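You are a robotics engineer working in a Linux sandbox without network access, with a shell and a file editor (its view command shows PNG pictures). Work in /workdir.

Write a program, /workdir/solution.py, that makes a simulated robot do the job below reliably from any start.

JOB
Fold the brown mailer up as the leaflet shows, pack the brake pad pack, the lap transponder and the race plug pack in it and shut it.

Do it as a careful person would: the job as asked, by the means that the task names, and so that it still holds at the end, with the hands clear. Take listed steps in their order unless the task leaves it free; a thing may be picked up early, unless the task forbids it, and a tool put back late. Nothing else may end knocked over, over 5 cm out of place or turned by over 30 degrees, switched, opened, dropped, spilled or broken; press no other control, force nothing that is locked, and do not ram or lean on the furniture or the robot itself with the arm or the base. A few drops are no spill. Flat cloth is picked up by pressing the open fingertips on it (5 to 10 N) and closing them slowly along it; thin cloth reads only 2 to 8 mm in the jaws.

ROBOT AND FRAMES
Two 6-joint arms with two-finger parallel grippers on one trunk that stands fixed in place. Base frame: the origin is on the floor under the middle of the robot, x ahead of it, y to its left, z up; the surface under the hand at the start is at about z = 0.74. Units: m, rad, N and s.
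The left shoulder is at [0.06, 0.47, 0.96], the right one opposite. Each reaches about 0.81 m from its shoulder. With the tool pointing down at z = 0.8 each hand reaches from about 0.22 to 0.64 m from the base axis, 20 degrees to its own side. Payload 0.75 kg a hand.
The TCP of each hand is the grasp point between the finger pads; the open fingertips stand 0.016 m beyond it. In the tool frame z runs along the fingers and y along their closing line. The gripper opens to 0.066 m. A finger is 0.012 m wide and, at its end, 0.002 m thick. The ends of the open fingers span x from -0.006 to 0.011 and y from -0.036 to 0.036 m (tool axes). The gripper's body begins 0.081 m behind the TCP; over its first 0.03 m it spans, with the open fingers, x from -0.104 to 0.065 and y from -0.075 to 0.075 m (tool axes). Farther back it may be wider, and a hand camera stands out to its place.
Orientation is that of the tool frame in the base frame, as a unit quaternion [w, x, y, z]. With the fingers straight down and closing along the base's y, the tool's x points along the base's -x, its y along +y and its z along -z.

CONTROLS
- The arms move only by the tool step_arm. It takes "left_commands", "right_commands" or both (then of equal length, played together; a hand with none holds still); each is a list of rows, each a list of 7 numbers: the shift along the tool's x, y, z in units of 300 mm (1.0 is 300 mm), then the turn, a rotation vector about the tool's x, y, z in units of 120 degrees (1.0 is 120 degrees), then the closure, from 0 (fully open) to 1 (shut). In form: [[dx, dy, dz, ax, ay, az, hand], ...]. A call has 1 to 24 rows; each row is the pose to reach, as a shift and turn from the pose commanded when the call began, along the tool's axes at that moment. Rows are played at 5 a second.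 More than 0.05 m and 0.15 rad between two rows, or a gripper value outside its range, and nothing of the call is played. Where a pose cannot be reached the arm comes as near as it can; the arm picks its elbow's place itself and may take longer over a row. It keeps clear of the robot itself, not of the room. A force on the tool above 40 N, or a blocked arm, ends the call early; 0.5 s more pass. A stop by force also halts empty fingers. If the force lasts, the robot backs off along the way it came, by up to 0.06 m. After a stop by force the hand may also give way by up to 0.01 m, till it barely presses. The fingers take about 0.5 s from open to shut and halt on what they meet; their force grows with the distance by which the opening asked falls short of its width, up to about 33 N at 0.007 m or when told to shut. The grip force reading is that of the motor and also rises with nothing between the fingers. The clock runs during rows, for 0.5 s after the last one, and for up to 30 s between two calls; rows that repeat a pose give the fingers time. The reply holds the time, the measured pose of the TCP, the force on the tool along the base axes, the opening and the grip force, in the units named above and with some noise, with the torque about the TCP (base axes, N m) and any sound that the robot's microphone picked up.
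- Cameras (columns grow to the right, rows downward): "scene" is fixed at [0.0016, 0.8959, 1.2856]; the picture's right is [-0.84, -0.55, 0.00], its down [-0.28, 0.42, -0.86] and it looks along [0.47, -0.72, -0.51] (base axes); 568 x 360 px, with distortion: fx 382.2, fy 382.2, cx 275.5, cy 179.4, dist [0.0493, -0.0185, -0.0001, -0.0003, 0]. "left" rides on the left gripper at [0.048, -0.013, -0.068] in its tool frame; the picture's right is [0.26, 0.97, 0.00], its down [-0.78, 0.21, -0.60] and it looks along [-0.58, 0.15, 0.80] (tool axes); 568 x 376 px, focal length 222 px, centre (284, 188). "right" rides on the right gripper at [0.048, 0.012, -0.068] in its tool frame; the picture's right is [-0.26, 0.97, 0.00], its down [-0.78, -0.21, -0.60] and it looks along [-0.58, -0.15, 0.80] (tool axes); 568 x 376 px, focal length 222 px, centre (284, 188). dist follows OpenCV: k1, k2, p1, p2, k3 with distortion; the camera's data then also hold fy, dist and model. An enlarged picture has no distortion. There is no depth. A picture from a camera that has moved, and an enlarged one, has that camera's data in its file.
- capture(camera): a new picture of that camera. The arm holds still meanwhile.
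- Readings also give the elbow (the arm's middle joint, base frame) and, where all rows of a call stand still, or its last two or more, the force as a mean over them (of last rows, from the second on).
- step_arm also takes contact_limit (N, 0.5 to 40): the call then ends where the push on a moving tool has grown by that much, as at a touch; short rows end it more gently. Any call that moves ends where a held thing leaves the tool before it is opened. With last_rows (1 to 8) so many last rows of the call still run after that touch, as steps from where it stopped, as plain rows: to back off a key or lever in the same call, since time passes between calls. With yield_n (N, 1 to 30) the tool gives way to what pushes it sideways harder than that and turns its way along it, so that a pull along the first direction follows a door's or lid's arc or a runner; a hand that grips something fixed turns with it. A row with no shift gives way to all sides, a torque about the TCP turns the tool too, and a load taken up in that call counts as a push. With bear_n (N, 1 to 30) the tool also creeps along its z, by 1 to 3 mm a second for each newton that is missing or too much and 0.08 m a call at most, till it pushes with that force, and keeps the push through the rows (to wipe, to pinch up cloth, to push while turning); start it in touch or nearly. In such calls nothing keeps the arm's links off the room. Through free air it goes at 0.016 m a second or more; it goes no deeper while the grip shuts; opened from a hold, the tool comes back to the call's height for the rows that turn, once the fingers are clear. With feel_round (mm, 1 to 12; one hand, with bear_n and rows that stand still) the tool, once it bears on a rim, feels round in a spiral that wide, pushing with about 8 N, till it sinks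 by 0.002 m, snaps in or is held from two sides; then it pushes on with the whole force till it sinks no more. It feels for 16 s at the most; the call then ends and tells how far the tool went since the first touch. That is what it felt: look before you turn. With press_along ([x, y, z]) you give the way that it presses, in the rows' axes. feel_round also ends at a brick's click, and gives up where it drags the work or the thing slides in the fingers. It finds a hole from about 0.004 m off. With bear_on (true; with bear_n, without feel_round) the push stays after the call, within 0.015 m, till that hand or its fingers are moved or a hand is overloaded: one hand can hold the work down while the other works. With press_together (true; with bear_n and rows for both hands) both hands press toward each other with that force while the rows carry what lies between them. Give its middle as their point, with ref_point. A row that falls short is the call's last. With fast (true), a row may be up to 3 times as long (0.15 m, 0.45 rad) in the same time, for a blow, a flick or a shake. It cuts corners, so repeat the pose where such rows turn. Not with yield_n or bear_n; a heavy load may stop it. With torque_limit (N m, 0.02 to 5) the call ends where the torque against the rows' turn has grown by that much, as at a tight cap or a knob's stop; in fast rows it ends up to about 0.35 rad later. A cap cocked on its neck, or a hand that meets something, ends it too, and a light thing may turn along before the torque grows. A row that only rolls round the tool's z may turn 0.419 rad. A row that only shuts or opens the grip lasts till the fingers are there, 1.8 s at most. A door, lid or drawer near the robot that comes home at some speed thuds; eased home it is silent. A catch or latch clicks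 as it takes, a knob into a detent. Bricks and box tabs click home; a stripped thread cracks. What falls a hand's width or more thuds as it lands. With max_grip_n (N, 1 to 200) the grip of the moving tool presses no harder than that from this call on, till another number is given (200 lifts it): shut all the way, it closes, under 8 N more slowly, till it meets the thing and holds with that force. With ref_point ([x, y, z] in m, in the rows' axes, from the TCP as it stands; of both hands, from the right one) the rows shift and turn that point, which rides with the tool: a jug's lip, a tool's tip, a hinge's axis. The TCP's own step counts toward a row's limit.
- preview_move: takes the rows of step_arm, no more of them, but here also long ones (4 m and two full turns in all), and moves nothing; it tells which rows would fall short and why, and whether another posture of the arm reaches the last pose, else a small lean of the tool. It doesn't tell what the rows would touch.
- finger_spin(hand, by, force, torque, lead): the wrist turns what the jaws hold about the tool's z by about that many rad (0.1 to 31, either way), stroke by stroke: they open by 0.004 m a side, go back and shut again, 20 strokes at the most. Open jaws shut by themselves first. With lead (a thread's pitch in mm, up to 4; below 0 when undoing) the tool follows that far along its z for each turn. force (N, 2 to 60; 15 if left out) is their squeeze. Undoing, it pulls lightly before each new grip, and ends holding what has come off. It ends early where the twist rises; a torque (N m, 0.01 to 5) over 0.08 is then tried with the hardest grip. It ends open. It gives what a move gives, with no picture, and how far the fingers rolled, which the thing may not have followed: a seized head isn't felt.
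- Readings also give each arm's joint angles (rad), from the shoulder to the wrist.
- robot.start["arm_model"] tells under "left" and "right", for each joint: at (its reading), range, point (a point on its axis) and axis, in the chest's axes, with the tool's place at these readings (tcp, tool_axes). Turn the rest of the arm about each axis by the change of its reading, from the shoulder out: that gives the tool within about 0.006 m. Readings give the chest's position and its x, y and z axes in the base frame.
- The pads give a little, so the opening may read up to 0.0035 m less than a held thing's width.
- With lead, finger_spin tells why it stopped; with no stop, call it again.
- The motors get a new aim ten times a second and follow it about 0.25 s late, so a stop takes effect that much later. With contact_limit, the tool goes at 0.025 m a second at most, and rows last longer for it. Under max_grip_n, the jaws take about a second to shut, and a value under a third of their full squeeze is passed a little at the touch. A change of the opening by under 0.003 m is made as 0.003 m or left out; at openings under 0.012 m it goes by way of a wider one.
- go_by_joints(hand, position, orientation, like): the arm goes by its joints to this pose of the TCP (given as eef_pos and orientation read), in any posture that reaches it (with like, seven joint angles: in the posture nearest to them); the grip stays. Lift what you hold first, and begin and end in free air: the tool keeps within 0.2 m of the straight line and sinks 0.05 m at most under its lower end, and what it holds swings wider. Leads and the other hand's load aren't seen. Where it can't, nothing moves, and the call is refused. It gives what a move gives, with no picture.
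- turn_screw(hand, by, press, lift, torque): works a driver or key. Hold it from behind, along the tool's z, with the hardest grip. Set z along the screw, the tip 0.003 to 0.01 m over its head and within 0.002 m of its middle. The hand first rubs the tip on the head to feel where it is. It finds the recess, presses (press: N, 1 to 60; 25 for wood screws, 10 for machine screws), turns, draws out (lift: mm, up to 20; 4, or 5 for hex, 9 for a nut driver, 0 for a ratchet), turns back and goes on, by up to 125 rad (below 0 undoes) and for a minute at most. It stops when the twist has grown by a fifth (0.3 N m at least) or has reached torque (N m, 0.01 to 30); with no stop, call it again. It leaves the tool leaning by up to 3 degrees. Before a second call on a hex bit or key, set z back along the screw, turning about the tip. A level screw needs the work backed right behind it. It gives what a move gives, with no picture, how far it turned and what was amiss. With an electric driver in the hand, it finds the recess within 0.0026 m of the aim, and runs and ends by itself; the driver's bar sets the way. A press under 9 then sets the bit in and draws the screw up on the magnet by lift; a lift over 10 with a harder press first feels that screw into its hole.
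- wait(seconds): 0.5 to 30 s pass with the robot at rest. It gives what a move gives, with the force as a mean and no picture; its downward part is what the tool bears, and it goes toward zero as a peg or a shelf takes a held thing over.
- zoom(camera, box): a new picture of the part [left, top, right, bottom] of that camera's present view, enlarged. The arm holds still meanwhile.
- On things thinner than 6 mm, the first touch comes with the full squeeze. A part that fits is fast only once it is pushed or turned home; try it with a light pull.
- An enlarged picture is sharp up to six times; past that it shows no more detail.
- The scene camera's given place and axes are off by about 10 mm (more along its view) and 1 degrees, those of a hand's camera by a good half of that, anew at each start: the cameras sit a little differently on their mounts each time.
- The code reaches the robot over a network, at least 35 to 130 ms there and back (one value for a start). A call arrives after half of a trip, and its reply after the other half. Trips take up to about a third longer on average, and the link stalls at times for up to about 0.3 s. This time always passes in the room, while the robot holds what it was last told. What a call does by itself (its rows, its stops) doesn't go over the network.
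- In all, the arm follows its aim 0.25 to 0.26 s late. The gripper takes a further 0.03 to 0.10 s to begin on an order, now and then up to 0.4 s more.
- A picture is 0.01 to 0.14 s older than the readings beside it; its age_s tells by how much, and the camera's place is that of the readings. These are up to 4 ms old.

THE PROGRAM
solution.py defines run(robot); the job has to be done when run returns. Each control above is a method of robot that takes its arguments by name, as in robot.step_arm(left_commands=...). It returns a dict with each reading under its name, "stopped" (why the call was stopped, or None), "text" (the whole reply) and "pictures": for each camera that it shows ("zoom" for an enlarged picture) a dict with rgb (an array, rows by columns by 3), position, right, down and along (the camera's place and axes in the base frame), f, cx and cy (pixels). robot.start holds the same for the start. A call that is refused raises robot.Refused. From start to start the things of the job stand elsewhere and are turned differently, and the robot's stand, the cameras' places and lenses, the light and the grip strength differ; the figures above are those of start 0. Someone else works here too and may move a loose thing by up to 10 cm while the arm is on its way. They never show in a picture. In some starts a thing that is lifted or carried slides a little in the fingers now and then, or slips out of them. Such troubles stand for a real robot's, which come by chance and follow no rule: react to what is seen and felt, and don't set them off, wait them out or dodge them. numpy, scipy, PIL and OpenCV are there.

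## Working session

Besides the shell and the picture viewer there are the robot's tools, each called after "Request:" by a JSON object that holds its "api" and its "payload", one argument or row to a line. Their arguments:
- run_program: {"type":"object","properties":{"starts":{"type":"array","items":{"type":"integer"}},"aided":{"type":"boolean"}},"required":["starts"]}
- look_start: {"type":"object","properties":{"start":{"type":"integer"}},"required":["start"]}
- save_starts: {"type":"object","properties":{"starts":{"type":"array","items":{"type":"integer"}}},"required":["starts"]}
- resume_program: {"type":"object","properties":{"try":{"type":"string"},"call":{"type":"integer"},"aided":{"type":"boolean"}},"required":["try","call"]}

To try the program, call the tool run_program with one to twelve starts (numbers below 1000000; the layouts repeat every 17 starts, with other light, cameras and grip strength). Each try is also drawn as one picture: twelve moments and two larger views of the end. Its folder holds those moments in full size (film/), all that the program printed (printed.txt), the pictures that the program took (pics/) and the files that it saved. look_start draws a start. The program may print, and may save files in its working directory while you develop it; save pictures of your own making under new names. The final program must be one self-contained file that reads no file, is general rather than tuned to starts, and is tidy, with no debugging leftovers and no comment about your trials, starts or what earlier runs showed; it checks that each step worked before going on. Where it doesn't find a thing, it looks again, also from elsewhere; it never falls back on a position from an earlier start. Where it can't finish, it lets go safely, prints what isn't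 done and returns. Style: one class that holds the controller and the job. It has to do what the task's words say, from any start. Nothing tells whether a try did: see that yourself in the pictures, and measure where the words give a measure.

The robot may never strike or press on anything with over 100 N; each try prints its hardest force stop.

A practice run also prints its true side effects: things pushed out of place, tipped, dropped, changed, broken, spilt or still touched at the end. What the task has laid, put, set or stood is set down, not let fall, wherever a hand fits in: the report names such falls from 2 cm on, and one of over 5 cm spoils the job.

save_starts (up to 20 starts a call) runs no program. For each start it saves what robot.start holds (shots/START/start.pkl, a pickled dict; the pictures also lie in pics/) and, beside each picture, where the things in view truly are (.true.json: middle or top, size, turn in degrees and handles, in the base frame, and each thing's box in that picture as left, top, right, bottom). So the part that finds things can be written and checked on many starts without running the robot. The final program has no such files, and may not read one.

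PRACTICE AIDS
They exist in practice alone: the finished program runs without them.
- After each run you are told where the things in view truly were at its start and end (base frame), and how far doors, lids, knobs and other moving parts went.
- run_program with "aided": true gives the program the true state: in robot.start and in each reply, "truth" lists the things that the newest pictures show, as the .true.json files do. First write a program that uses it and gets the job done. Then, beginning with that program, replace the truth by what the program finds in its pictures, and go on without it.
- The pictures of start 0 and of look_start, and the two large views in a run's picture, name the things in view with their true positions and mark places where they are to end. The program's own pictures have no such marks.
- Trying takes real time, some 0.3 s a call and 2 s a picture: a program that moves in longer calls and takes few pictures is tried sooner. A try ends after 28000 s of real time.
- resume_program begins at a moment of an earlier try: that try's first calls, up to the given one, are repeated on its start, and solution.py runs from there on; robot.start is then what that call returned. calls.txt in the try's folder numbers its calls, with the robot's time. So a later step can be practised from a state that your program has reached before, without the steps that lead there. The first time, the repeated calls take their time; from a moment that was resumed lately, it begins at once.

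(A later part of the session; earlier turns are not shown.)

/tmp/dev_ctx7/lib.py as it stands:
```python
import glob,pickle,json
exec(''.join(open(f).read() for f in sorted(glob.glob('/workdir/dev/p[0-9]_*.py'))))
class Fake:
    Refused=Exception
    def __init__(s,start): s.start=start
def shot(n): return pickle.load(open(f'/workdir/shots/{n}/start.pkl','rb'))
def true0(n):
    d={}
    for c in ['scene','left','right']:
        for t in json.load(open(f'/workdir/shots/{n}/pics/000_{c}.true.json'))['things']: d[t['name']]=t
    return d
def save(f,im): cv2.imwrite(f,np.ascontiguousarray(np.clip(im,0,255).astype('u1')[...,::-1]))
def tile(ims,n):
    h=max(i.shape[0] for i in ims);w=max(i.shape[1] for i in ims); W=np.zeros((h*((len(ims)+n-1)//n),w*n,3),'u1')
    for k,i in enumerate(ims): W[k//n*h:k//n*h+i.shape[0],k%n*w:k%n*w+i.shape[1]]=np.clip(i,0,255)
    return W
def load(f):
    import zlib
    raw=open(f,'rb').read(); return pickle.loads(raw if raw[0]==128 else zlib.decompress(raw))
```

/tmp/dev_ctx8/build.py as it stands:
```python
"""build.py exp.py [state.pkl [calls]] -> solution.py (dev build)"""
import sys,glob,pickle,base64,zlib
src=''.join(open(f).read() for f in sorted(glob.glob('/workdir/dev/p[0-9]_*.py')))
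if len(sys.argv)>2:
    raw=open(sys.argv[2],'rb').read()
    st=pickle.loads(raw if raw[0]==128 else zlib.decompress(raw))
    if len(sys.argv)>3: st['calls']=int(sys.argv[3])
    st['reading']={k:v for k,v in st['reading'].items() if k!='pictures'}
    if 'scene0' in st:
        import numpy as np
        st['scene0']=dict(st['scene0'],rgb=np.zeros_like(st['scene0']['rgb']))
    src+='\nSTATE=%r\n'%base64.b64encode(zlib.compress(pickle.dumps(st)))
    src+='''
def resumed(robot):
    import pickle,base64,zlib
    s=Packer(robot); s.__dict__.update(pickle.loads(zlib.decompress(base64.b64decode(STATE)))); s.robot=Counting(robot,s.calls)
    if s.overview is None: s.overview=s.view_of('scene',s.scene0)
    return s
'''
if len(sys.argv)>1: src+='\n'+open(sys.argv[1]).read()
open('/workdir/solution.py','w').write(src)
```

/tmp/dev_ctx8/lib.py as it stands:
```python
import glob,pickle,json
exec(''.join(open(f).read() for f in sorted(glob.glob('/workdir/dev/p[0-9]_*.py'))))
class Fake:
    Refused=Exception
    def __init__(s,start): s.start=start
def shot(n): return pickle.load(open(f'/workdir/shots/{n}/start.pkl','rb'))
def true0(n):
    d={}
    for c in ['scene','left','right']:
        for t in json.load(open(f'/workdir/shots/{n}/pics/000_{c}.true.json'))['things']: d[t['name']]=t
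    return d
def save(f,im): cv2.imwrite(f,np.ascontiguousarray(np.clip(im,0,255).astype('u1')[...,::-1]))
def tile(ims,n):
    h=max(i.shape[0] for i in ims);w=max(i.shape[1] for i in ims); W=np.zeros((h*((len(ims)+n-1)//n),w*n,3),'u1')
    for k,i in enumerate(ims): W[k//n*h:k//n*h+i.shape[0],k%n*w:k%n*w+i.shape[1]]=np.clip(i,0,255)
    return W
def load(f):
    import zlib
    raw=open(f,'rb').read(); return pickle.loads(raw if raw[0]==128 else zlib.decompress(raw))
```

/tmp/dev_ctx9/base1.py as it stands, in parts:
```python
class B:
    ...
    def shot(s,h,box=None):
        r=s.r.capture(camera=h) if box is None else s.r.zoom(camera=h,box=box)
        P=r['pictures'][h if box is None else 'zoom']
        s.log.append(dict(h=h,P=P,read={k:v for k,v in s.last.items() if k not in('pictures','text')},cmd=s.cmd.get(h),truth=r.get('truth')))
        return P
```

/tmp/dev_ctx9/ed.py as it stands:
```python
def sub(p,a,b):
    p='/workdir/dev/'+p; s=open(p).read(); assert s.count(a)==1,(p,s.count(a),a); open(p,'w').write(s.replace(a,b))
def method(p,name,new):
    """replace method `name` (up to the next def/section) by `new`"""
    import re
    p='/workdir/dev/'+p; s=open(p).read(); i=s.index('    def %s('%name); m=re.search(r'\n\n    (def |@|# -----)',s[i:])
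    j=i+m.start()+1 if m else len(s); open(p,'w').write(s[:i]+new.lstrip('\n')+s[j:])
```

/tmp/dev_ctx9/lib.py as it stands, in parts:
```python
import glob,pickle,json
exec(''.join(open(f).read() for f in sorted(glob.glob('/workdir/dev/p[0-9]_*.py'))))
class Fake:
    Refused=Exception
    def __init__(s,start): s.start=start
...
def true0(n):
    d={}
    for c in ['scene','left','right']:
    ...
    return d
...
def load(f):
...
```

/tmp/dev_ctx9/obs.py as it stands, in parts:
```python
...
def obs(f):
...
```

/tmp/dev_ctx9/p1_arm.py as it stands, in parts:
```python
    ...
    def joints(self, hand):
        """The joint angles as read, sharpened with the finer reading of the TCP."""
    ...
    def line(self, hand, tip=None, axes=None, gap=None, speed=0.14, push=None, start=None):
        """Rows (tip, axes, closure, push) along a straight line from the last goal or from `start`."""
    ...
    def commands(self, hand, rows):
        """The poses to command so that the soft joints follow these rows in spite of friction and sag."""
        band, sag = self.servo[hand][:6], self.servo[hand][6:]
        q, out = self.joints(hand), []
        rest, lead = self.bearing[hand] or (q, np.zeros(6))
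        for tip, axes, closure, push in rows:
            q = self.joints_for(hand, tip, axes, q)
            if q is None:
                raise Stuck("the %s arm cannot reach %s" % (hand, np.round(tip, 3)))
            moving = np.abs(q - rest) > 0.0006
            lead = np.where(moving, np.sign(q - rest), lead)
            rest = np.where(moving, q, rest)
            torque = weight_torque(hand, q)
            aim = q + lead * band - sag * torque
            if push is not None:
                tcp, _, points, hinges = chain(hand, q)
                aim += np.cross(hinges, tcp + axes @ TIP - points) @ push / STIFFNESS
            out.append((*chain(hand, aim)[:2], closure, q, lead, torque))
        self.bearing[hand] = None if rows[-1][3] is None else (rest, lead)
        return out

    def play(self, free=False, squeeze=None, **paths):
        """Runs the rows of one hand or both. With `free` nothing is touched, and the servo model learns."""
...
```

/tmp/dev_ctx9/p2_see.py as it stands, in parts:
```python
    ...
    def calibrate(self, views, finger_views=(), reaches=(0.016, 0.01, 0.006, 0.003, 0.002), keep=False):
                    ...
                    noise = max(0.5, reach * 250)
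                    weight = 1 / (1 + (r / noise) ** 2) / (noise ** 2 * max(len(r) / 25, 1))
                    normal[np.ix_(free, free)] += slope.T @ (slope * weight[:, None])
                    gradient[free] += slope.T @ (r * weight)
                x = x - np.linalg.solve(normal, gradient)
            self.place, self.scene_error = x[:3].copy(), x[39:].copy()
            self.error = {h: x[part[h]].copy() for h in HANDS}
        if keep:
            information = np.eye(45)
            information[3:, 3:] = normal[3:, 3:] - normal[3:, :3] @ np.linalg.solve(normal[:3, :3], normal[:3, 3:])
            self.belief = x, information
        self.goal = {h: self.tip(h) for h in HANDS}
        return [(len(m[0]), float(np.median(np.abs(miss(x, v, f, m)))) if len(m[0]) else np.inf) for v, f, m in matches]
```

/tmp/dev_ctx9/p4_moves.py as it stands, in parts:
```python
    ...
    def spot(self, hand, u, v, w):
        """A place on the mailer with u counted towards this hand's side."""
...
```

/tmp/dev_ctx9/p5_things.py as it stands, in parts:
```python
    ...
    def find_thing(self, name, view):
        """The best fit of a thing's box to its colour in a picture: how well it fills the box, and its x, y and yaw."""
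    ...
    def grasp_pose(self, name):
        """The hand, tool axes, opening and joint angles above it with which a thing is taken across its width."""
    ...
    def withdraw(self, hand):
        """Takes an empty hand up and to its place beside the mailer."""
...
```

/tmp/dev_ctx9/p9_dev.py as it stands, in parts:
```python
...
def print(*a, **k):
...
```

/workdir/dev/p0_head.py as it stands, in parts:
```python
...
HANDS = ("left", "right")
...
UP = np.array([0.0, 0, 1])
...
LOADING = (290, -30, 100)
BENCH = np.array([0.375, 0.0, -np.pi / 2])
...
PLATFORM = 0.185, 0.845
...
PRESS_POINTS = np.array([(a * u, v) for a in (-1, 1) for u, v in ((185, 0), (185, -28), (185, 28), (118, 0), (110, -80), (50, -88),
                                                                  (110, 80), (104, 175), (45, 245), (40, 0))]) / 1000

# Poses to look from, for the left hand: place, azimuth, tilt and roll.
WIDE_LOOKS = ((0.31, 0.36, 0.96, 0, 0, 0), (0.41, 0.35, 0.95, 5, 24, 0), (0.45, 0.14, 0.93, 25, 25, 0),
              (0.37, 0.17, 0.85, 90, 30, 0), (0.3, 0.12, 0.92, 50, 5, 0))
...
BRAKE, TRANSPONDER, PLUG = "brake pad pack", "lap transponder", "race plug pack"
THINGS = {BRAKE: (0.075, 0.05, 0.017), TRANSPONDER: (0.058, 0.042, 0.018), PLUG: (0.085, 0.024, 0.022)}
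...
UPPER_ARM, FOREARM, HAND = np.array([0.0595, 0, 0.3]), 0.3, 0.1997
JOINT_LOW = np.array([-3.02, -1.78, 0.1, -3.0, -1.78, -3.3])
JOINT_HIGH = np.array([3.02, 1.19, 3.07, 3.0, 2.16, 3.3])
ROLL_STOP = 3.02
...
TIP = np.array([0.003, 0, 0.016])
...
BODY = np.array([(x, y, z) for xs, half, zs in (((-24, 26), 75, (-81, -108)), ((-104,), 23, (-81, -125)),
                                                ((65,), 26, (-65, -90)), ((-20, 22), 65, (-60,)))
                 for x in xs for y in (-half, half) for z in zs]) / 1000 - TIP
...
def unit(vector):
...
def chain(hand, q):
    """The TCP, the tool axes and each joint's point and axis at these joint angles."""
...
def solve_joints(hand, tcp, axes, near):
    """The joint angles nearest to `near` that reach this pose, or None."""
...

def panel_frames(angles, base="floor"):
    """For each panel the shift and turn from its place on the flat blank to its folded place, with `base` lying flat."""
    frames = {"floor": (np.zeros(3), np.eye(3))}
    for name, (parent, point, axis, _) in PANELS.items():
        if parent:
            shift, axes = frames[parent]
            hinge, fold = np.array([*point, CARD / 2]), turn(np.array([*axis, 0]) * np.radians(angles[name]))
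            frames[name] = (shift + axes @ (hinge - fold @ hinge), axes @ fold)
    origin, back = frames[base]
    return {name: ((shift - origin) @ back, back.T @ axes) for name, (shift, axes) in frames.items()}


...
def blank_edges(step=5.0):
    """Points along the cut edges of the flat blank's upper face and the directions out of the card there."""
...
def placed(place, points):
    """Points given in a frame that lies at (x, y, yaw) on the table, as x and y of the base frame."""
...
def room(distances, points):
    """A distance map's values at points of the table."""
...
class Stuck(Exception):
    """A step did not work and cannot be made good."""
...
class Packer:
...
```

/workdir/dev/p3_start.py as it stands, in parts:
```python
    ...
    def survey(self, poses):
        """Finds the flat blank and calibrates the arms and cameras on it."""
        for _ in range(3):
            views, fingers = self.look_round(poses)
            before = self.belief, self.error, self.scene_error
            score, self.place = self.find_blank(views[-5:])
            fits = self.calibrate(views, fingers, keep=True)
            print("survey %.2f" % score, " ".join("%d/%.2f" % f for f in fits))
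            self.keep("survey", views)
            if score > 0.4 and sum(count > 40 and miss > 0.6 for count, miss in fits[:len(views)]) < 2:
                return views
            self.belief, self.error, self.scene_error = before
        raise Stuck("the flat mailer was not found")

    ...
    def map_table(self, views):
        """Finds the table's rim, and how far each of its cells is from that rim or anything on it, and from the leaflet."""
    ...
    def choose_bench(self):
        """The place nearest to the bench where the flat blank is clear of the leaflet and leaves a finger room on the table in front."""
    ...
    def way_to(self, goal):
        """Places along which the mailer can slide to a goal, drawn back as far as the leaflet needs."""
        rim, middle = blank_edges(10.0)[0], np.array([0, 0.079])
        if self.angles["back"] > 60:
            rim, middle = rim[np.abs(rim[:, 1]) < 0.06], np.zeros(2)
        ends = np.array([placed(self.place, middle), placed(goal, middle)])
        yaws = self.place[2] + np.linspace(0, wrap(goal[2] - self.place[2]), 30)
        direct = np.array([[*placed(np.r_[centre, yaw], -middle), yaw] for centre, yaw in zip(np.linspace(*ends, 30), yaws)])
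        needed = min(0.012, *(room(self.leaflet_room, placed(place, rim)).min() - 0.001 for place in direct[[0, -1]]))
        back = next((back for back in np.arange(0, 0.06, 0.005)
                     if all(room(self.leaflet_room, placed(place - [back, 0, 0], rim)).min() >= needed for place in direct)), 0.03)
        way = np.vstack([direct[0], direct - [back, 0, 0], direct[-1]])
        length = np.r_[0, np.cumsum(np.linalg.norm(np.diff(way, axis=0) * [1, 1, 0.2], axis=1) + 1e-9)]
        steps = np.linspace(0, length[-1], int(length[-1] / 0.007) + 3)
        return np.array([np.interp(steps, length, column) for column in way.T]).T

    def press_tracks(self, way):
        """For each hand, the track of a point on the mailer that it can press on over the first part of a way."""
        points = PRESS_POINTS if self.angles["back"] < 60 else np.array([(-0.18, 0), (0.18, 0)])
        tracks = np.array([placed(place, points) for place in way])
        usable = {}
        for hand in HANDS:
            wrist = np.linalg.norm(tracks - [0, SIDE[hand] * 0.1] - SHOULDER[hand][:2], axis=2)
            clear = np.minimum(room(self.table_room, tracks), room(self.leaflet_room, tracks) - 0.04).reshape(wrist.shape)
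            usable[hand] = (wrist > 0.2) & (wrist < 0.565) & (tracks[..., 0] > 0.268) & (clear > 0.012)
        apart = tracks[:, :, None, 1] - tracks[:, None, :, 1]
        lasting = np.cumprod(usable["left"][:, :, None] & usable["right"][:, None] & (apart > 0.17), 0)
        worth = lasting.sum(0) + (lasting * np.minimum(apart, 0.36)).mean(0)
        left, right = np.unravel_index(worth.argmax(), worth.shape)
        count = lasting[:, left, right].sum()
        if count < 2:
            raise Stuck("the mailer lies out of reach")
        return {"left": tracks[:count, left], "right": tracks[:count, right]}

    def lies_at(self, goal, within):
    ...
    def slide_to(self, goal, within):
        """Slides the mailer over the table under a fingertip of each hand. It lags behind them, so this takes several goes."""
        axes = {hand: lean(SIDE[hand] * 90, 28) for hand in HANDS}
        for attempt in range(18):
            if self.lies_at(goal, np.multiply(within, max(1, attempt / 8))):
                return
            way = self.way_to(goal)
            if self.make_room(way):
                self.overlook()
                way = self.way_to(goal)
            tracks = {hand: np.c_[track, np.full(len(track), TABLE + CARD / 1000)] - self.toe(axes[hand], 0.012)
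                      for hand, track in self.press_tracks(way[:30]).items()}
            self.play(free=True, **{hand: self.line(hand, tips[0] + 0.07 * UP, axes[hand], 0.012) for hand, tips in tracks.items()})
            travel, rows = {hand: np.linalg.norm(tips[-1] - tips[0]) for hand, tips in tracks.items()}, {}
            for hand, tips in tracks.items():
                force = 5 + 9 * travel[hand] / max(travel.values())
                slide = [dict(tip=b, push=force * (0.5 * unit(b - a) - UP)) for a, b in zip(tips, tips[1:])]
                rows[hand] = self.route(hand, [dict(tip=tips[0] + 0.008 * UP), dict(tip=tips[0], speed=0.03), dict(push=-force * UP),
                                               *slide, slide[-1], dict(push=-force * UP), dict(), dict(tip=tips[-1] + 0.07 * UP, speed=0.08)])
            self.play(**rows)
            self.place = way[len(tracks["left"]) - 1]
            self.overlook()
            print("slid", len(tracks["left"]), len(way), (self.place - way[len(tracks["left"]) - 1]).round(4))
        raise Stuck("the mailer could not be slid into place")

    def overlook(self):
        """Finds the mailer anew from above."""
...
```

Request:
{"api": "resume_program", "payload": {
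  "try": "063_start102",
  "call": 51,
  "aided": true
}}

```text
start 102: the program ran to its end; ended at 66 s after 0 calls; force stops 0; side effects: post box flap is still touched; post box left inner is still touched; picture: runs/064_start102/film.png
truly, at the start (base frame, m): brown mailer middle [0.483, 0.195, 0.741], turned 33.0 degrees; brake pad pack middle [0.308, 0.513, 0.748], turned 66.0 degrees; brown mailer inside top [0.481, 0.198, 0.743], turned 33.0 degrees; lap transponder middle [0.477, -0.118, 0.749], turned -170.0 degrees; race plug pack middle [0.519, -0.265, 0.751], turned 111.0 degrees; brown mailer back wall middle [0.438, 0.265, 0.741], turned to -0.0 degrees (shut 90.0, open 0.0); brown mailer lid middle [0.394, 0.334, 0.741], turned to -0.0 degrees (shut 90.0, open 0.0); brown mailer left back ear middle [0.347, 0.205, 0.741], turned to 0.0 degrees (shut 90.0, open 0.0); brown mailer left lid wing middle [0.311, 0.281, 0.741], turned to 0.0 degrees (shut 90.0, open 0.0); brown mailer left outer wall middle [0.384, 0.131, 0.741], turned to -0.0 degrees (shut 90.0, open 0.0); brown mailer right back ear middle [0.53, 0.323, 0.741], turned to 0.0 degrees (shut 90.0, open 0.0); brown mailer tuck flap middle [0.351, 0.4, 0.741], turned to -0.0 degrees (shut 90.0, open 0.0); brown mailer right lid wing middle [0.476, 0.388, 0.741], turned to 0.0 degrees (shut 90.0, open 0.0); brown mailer left wall top middle [0.356, 0.113, 0.741], turned to 0.0 degrees (shut 90.0, open 0.0); brown mailer left inner wall middle [0.329, 0.096, 0.741], turned to 0.0 degrees (shut 90.0, open 0.0); brown mailer right outer wall middle [0.582, 0.259, 0.741], turned to -0.0 degrees (shut 90.0, open 0.0)
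truly, at the end (base frame, m): brown mailer middle [0.461, 0.134, 0.742], turned 10.0 degrees; brake pad pack middle [0.308, 0.513, 0.748], turned 66.0 degrees; brown mailer inside top [0.46, 0.138, 0.743], turned 10.0 degrees; lap transponder middle [0.432, -0.321, 0.749], turned 149.0 degrees; race plug pack middle [0.549, -0.284, 0.751], turned 112.0 degrees; brown mailer left inner wall middle [0.28, 0.103, 0.741], turned to 0.1 degrees (shut 90.0, open 0.0); brown mailer tuck flap middle [0.419, 0.374, 0.741], turned to 0.0 degrees (shut 90.0, open 0.0); brown mailer left wall top middle [0.312, 0.108, 0.742], turned to -0.1 degrees (shut 90.0, open 0.0); brown mailer left outer wall middle [0.345, 0.114, 0.742], turned to -0.0 degrees (shut 90.0, open 0.0); brown mailer lid middle [0.432, 0.297, 0.742], turned to -0.0 degrees (shut 90.0, open 0.0); brown mailer right lid wing middle [0.529, 0.315, 0.742], turned to 0.0 degrees (shut 90.0, open 0.0); brown mailer left front ear middle [0.368, 0.034, 0.742], turned to 0.0 degrees (shut 90.0, open 0.0); brown mailer left back ear middle [0.34, 0.196, 0.742], turned to 0.0 degrees (shut 90.0, open 0.0); brown mailer back wall middle [0.446, 0.217, 0.742], turned to -0.0 degrees (shut 90.0, open 0.0); brown mailer left lid wing middle [0.335, 0.281, 0.742], turned to 0.0 degrees (shut 90.0, open 0.0); brown mailer right back ear middle [0.554, 0.234, 0.742], turned to 0.0 degrees (shut 90.0, open 0.0)
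truly, parts that move: brown mailer back wall turns from 90 (shut) to 0 (open) degrees: -0 at the start, -0 to -0 on the way, -0 at the end; brown mailer lid turns from 90 (shut) to 0 (open) degrees: -0 at the start, -0 to -0 on the way, -0 at the end; brown mailer left back ear turns from 90 (shut) to 0 (open) degrees: 0 at the start, 0 to 0 on the way, 0 at the end; brown mailer left lid wing turns from 90 (shut) to 0 (open) degrees: 0 at the start, 0 to 0 on the way, 0 at the end; brown mailer left outer wall turns from 90 (shut) to 0 (open) degrees: -0 at the start, -0 to -0 on the way, -0 at the end; brown mailer right back ear turns from 90 (shut) to 0 (open) degrees: 0 at the start, 0 to 0 on the way, 0 at the end; brown mailer tuck flap turns from 90 (shut) to 0 (open) degrees: -0 at the start, -0 to -0 on the way, 0 at the end; brown mailer right lid wing turns from 90 (shut) to 0 (open) degrees: 0 at the start, 0 to 0 on the way, 0 at the end
left [0.472  0.3793 0.7482] [ 0.0257  0.5974  1.8782 -0.749   0.785   2.066 ] [[0.39   0.4513 0.8463]
 [0.3912 0.4384 0.8226]
 [0.3946 0.4078 0.8704]] [[ 0.026 -0.075 -0.108]
 [ 0.026 -0.075 -0.081]
 [-0.024 -0.075 -0.108]] [-11.2, 3.2, 13.7]
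right [0.2733 0.077  0.7438] [ 1.1216  0.8255  1.4052  0.4519  0.5132 -0.703 ] [[0.1975 0.0175 0.8231]
 [0.1979 0.0048 0.8469]
 [0.2026 0.0615 0.8464]] [[ 0.026  0.075 -0.081]
 [ 0.026  0.075 -0.108]
 [-0.024  0.075 -0.081]] [8.2, 6.1, 6.8]
```

```bash
cd /workdir; ls data/063_110/s3[45]*; cat > /tmp/c2.py <<'E'
exec(open('/workdir/dev/lib.py').read())
f=sorted(glob.glob('/workdir/data/063_110/s3*.pkl'))[-1]
s=Packer.__new__(Packer); s.__dict__.update(load(f))
h,axes,gap,q=s.grasp_pose(TRANSPONDER); print(q,axes[:,2])
p=s.spot(h,*LOADING)+.02*UP
print(solve_joints(h,p-axes@TIP,axes,q), s.joints(h))
E
python3 /tmp/c2.py; cat dev/t_things.py | head -40
```

```text
data/063_110/s353.pkl
[0.2714 0.5909 1.429  0.0856 0.7475 2.84  ] [ 0.343   0.1872 -0.9205]
[ 0.5884 -0.0962  2.4278 -0.0867  0.4114  3.3028] [ 0.7052 -0.0127  2.1086  0.255   0.7246 -0.859 ]
exec(open('/workdir/dev/obs.py').read())
cv2.setNumThreads(1)
def one(f):
    o=pickle.load(open(f,'rb')); out=[]
    if not o['label'].startswith(('pick','packed','over','survey','held')): return out
    o=obs(f); s=Packer(Fake(shot(0))); g=o['gauge'] if o['gauge'] is not None else np.zeros(3)
    for n in THINGS:
        t=o['truth'].get(n)
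        if not t: continue
        for v in o['views']:
            c=np.array(t['centre'])+[*g[:2],0]; px,d=project(v,corners(n,np.r_[c[:2],np.radians(t['yaw'])])+[0,0,c[2]-.75]); kind=o['label'][:6]+v['camera'][0].replace('l','h').replace('r','h')
            if d.min()<.02 or px.min()<0 or (px>v['image'].shape[1::-1]).any(): continue
            if o['label'] in ('over','held'):
                if abs(v['gap']-THINGS[n][1])>.004: continue
                tcp,tool=v['tool']; tip=tcp+tool@TIP; A=lean(0,23,180); t0=np.array([.4,0,TABLE+THINGS[n][2]-.0095]); M=A@tool.T
                v=dict(v,at=t0+M@(v['at']-tip),axes=M@v['axes'],tool=(t0-A@TIP,A)); c=t0+M@(c-tip); yaw=0
            else:
                yaw=np.radians(t['yaw'])
                if s.finger_mask(v,0)[tuple(px[:,::-1].astype(int).T)].sum()>2: continue
            fill,p=s.find_thing(n,v)
            out.append((kind,n,fill,99 if p is None else np.linalg.norm(p[:2]-c[:2])*1000,99 if p is None else abs(np.degrees(wrap(2*(p[2]-yaw))/2)),f[14:]))
    return out
from multiprocessing import Pool
R=sum(Pool(2).map(one,sorted(glob.glob('/workdir/data/*/o*.pkl'))),[])
for kind in sorted({r[0] for r in R}):
    for n in THINGS:
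        a=np.array([r[2:5] for r in R if r[:2]==(kind,n)])
        if len(a):
            ok=a[:,0]>.6; print(kind,n[:4],len(a),'found',ok.sum(),'fill',np.percentile(a[:,0],[0,20,50]).round(2),'err',ok.any() and (np.percentile(a[ok,1],[50,90,100]).round(1),np.percentile(a[ok,2],[90,100]).round(1)))
```

```bash
cd /workdir; cat > /tmp/e.py <<'E'
exec(open('/workdir/dev/ed.py').read())
sub('p0_head.py','-1.78, -3.3])','-1.78, -3.8])')
sub('p0_head.py','2.16, 3.3])','2.16, 3.8])')
sub('p0_head.py','''def panel_frames(''','''def off_platform(tcp, axes):
    """The nearest pose at which the hand's body keeps out of the robot's own platform."""
    depths = np.add(PLATFORM, 0.003) - (tcp + (BODY + TIP) @ axes.T)[:, ::2]
    ahead, up = depths[(depths > 0).all(1)].max(0, initial=0)
    return tcp + ([ahead, 0, 0] if ahead < up else [0, 0, up]), axes


def panel_frames(''')
sub('p1_arm.py','out.append((*chain(hand, aim)[:2], closure','out.append((*off_platform(*chain(hand, aim)[:2]), closure')
sub('p3_start.py','miss > 0.6 for','miss > 1.2 for')
sub('p2_see.py','''            information = np.eye(45)
            information[3:, 3:] = normal[3:, 3:] - normal[3:, :3] @ np.linalg.solve(normal[:3, :3], normal[:3, 3:])
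            self.belief = x, information''','''            # The errors change with posture, so a later fit relies on this one only in part.
            learnt = normal - normal[:, :3] @ np.linalg.solve(normal[:3, :3], normal[:3])
            self.belief = x, 0.75 * information + 0.25 * learnt''')
sub('p3_start.py','''        usable = {}
''','''        usable, ahead = {}, tracks[..., 0] + 0.025 * unit(np.gradient(tracks, axis=0) + 1e-9)[..., 0]
''')
sub('p3_start.py','(tracks[..., 0] > 0.268) & (clear','(tracks[..., 0] > 0.268) & (ahead > 0.258) & (clear')
E
python3 /tmp/e.py; cat > dev/t_slide.py <<'E'
exec(open('/workdir/dev/obs.py').read())
cv2.setNumThreads(1)
def one(d):
    o=next(o for o in map(obs,sorted(glob.glob(d+'/o0*.pkl'))) if o['label']=='survey')
    s=Packer(Fake(shot(0))); s.place=o['place']
    for n in THINGS: s.things[n]=max((s.find_thing(n,v) for v in o['views']),key=lambda f:f[0])[1]
    s.map_table(o['views']); b=s.choose_bench(); out=[]; rng=np.random.default_rng(0)
    for k in range(12):
        s.place=o['place']+(k>0)*rng.normal(size=3)*[.015,.03,.2]
        try:
            for n in range(18):
                if s.lies_at(b,(.003,.008,.035)): break
                w=s.way_to(b); t=s.press_tracks(w[:30]); s.place=s.place+.85*(w[len(t['left'])-1]-s.place)
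        except Stuck: n='X%d'%n
        out.append(n)
    return d[14:],(b-BENCH).round(3),*out
from multiprocessing import Pool
D={}
for d in sorted(glob.glob('/workdir/data/06*')): D[int(d.split('_')[1])%17]=d
for r in Pool(2).imap(one,[D[k] for k in sorted(D)]): print(*r)
E
python3 dev/t_slide.py
```

```text
063_102 [0. 0. 0.] 5 5 X0 4 4 4 5 5 5 4 4 5
063_103 [0.005 0.    0.   ] 2 2 3 2 3 2 2 2 3 2 2 2
063_104 [-0.01   0.033  0.262] 3 3 3 3 3 3 3 2 3 3 3 3
063_105 [0. 0. 0.] 2 2 2 2 2 2 2 2 2 2 2 2
063_106 [-0.01   0.022  0.   ] 2 2 2 2 2 2 2 2 2 2 2 2
062_5 [0. 0. 0.] 1 1 1 2 2 2 1 1 1 2 2 1
062_6 [0.005 0.    0.   ] 2 2 2 2 2 2 2 2 2 2 2 2
063_109 [0. 0. 0.] 2 2 2 2 3 2 2 2 2 2 2 2
063_110 [0.015 0.    0.   ] 2 2 2 2 2 2 2 2 2 2 2 2
063_111 [0. 0. 0.] 2 2 2 2 2 2 2 2 2 2 2 2
063_112 [-0.01   0.033  0.   ] 2 2 2 2 2 2 2 2 2 2 2 2
062_11 [0. 0. 0.] 2 2 2 2 2 2 2 2 2 2 2 2
062_12 [0. 0. 0.] 2 2 2 2 2 2 2 1 2 2 2 1
063_115 [0.    0.033 0.367] 2 2 2 3 3 3 2 2 3 3 3 2
062_14 [0. 0. 0.] 2 2 2 2 2 2 2 2 2 2 2 2
063_117 [0. 0. 0.] 3 3 3 3 3 3 3 3 3 3 3 3
063_118 [0. 0. 0.] 2 2 2 2 2 2 2 2 2 2 2 2
```

```bash
cd /workdir; cat > /tmp/e.py <<'E'
exec(open('/workdir/dev/ed.py').read())
sub('p3_start.py','''        if count < 2:
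            raise Stuck("the mailer lies out of reach")
        return {"left": tracks[:count, left], "right": tracks[:count, right]}
''','''        if count >= min(4, len(way)):
            return {"left": tracks[:count, left], "right": tracks[:count, right]}
        for point, hand in product(np.linalg.norm(points - BLANK_MIDDLE, axis=1).argsort(), HANDS):
            if usable[hand][:9, point].all():
                return {hand: tracks[:9, point]}
        raise Stuck("the mailer lies out of reach")
''')
sub('p3_start.py','''"""For each hand, the track of a point on the mailer that it can press on over the first part of a way."""''',
 '''"""The tracks of points on the mailer that the hands can press on over the first part of a way; at need, one hand alone."""''')
sub('p3_start.py','blank_edges(10.0)[0], np.array([0, 0.079])','blank_edges(10.0)[0], BLANK_MIDDLE')
sub('p0_head.py','''
# Poses to look from''','''BLANK_MIDDLE = np.array([0, 0.079])

# Poses to look from''')
sub('p0_head.py','(45, 245), (40, 0))','(45, 245), (40, 0), (20, 80))')
sub('p3_start.py','''            self.play(free=True, **{hand: self.line(hand, tips[0] + 0.07''','''            for hand in set(HANDS) - set(tracks):
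                self.withdraw(hand)
            self.play(free=True, **{hand: self.line(hand, tips[0] + 0.07''')
sub('p3_start.py','''            self.place = way[len(tracks["left"]) - 1]
            self.overlook()
            print("slid", len(tracks["left"]), len(way), (self.place - way[len(tracks["left"]) - 1]).round(4))''','''            self.place = way[len(tips) - 1]
            self.overlook()
            print("slid", list(tracks), len(tips), len(way), (self.place - way[len(tips) - 1]).round(4))''')
E
python3 /tmp/e.py; cat > dev/t_slide2.py <<'E'
src=open('/workdir/dev/t_slide.py').read(); exec(src[:src.index('def one')])
def one(d):
    o=next(o for o in map(obs,sorted(glob.glob(d+'/o0*.pkl'))) if o['label']=='survey')
    s=Packer(Fake(shot(0))); s.place=o['place']
    for n in THINGS: s.things[n]=max((s.find_thing(n,v) for v in o['views']),key=lambda f:f[0])[1]
    s.map_table(o['views']); b=s.choose_bench(); out=[]; rng=np.random.default_rng(int(d[-2:].strip('_'))); rim=blank_edges(10.)[0]
    while len(out)<30:
        c=np.r_[rng.uniform(.35,.55),rng.uniform(-.3,.3),rng.uniform(-np.pi,np.pi)]; s.place=p0=np.r_[placed(c,-BLANK_MIDDLE),c[2]]
        if room(s.table_room,placed(p0,rim)).min()<.005: continue
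        one=0
        try:
            for n in range(18):
                if s.lies_at(b,(.003,.008,.035)): break
                w=s.way_to(b); t=s.press_tracks(w[:30]); k=len(list(t.values())[0])
                if len(t)==2: s.place=s.place+.85*(w[k-1]-s.place)
                else: tr=list(t.values())[0]; s.place=s.place+np.r_[.85*(tr[-1]-tr[0]),0]; one+=1
        except Stuck: n='X%d%s'%(n,p0.round(2))
        out.append(str(n)+'*'*one)
    return d[14:],*out
from multiprocessing import Pool
for r in Pool(2).imap(one,['/workdir/data/'+d for d in ('063_102','063_103','063_104','063_117','063_115','062_5')]): print(*r)
E
timeout 500 python3 dev/t_slide2.py
```

```text
063_102 2 7** 3 4 5 5 5 2 4 3 3 4* 4 3* 3 5 7*** 2 4 4 3 2 6** 4* 14********* 3 8*** 2 3 3*
063_103 5 3 3 4 2 4 3 4 3 5 4 4 5 10**** 2 4 5** 2 2 2 5 4 5 4 5 5* 4 2 5 5
063_104 3 5 7** 5 5 5 7** 5 7* 4 9**** 9**** 4 4 5 7** 6** 5 2 5 2 9**** 2 5* 4** 10***** 5 5 3 11*****
063_117 5 5* 4 4 5 2 3 3 2 5 3 4* 5* 3 4* 3 5 3 5 5* 2 5 2 6** 2 4* 3 3* 2 2
063_115 2 7** 2 2 3 2 12******* 5** 4** 2 3 3 3 5 5 4 4 3 6* 3 2 3 2 3 3* 4* 3* 3 2 5**
062_5 6** 5* 7*** 7*** 2 5 1 4 2 6* 5 4 6* 3 4* 3 5 5 5 5 4 7*** 5 3 4 3 4* 4 3 2
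```

```bash
cd /workdir && ls dev | head -100 && wc -l dev/p*.py && cat dev/f3.py && cat dev/final.py && cat dev/build.py
```

```text
ba0.py
base0.py
base1.py
build.py
cal0.py
col0.py
dry.py
e1.py
e10.py
e11.py
e12.py
e13.py
e14.py
e15.py
e16.py
e2.py
e3.py
e4.py
e5.py
e6.py
e7.py
e8.py
e9.py
ed.py
f1.py
f2.py
f3.py
final.py
fing0.py
g1.py
g2.py
g3.py
g4.py
g5.py
g6.py
g7.py
g8.py
g9.py
geo.py
id0.py
id1.py
keep.sh
kin.py
leaf0.py
lib.py
lint.py
obs.py
old
opt.py
ov.py
p0_head.py
p1_arm.py
p2_see.py
p3_a_observe.py
p3_start.py
p4_moves.py
p5_things.py
p6_fold.py
p7_job.py
p9_dev.py
pics.py
range.py
t_items.py
t_obs.py
t_slide.py
t_slide2.py
t_things.py
v_things.py
vis0.py
   354 dev/p0_head.py
   217 dev/p1_arm.py
   225 dev/p2_see.py
   139 dev/p3_a_observe.py
   158 dev/p3_start.py
   168 dev/p4_moves.py
   264 dev/p5_things.py
   414 dev/p6_fold.py
    63 dev/p7_job.py
    70 dev/p9_dev.py
    10 dev/pics.py
  2082 total
def run(robot):
    Packer(Counting(robot)).work()
"""final.py -> solution.py without any dev helpers"""
import glob,re
src=''.join(open(f).read() for f in sorted(glob.glob('/workdir/dev/p[0-8]_*.py')))
out=[]
for l in src.split('\n'):
    t=l.strip()
    if re.match(r'self\.(say|where|keep|trace|report|packed|trouble|set_gauge)\(|self\.seen =|self\.first =|import traceback|if _: print',t): continue
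    if t.startswith('print(') and not t.startswith(('print("Stopped','print("The mailer')): continue
    out.append(l)
src='\n'.join(out).replace('list(enumerate(steps))[self.__dict__.get("first", 0):]','enumerate(steps)')
src=re.sub(r'(?<!\n)\n(    # -----)',r'\n\n\1',src)
src=src.rstrip()+'\n\n\ndef run(robot):\n    Packer(robot).work()\n'
open('/workdir/solution.py','w').write(src)
"""build.py exp.py [state.pkl ...] -> solution.py (dev build)"""
import sys,glob,base64
src=''.join(open(f).read() for f in sorted(glob.glob('/workdir/dev/p[0-9]_*.py')))
if len(sys.argv)>2:
    src+='\nSTATES=%r\n'%[base64.b64encode(open(f,'rb').read()) for f in sys.argv[2:]]
    src+='''
def resumed(robot):
    import pickle,base64,zlib
    S=[pickle.loads(zlib.decompress(base64.b64decode(x))) for x in STATES]
    st=min(S,key=lambda d:sum(np.abs(np.subtract(d['reading'][k],robot.start[k])).sum() for k in ('left_joint angles','right_joint angles'))+abs(d['reading']['time']-robot.start.get('time',0))/100) if len(S)>1 else S[0]
    s=Packer.__new__(Packer); s.__dict__.update(st); s.robot=Counting(robot,s.calls)
    return s
'''
if len(sys.argv)>1: src+='\n'+open(sys.argv[1]).read()
open('/workdir/solution.py','w').write(src)
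```

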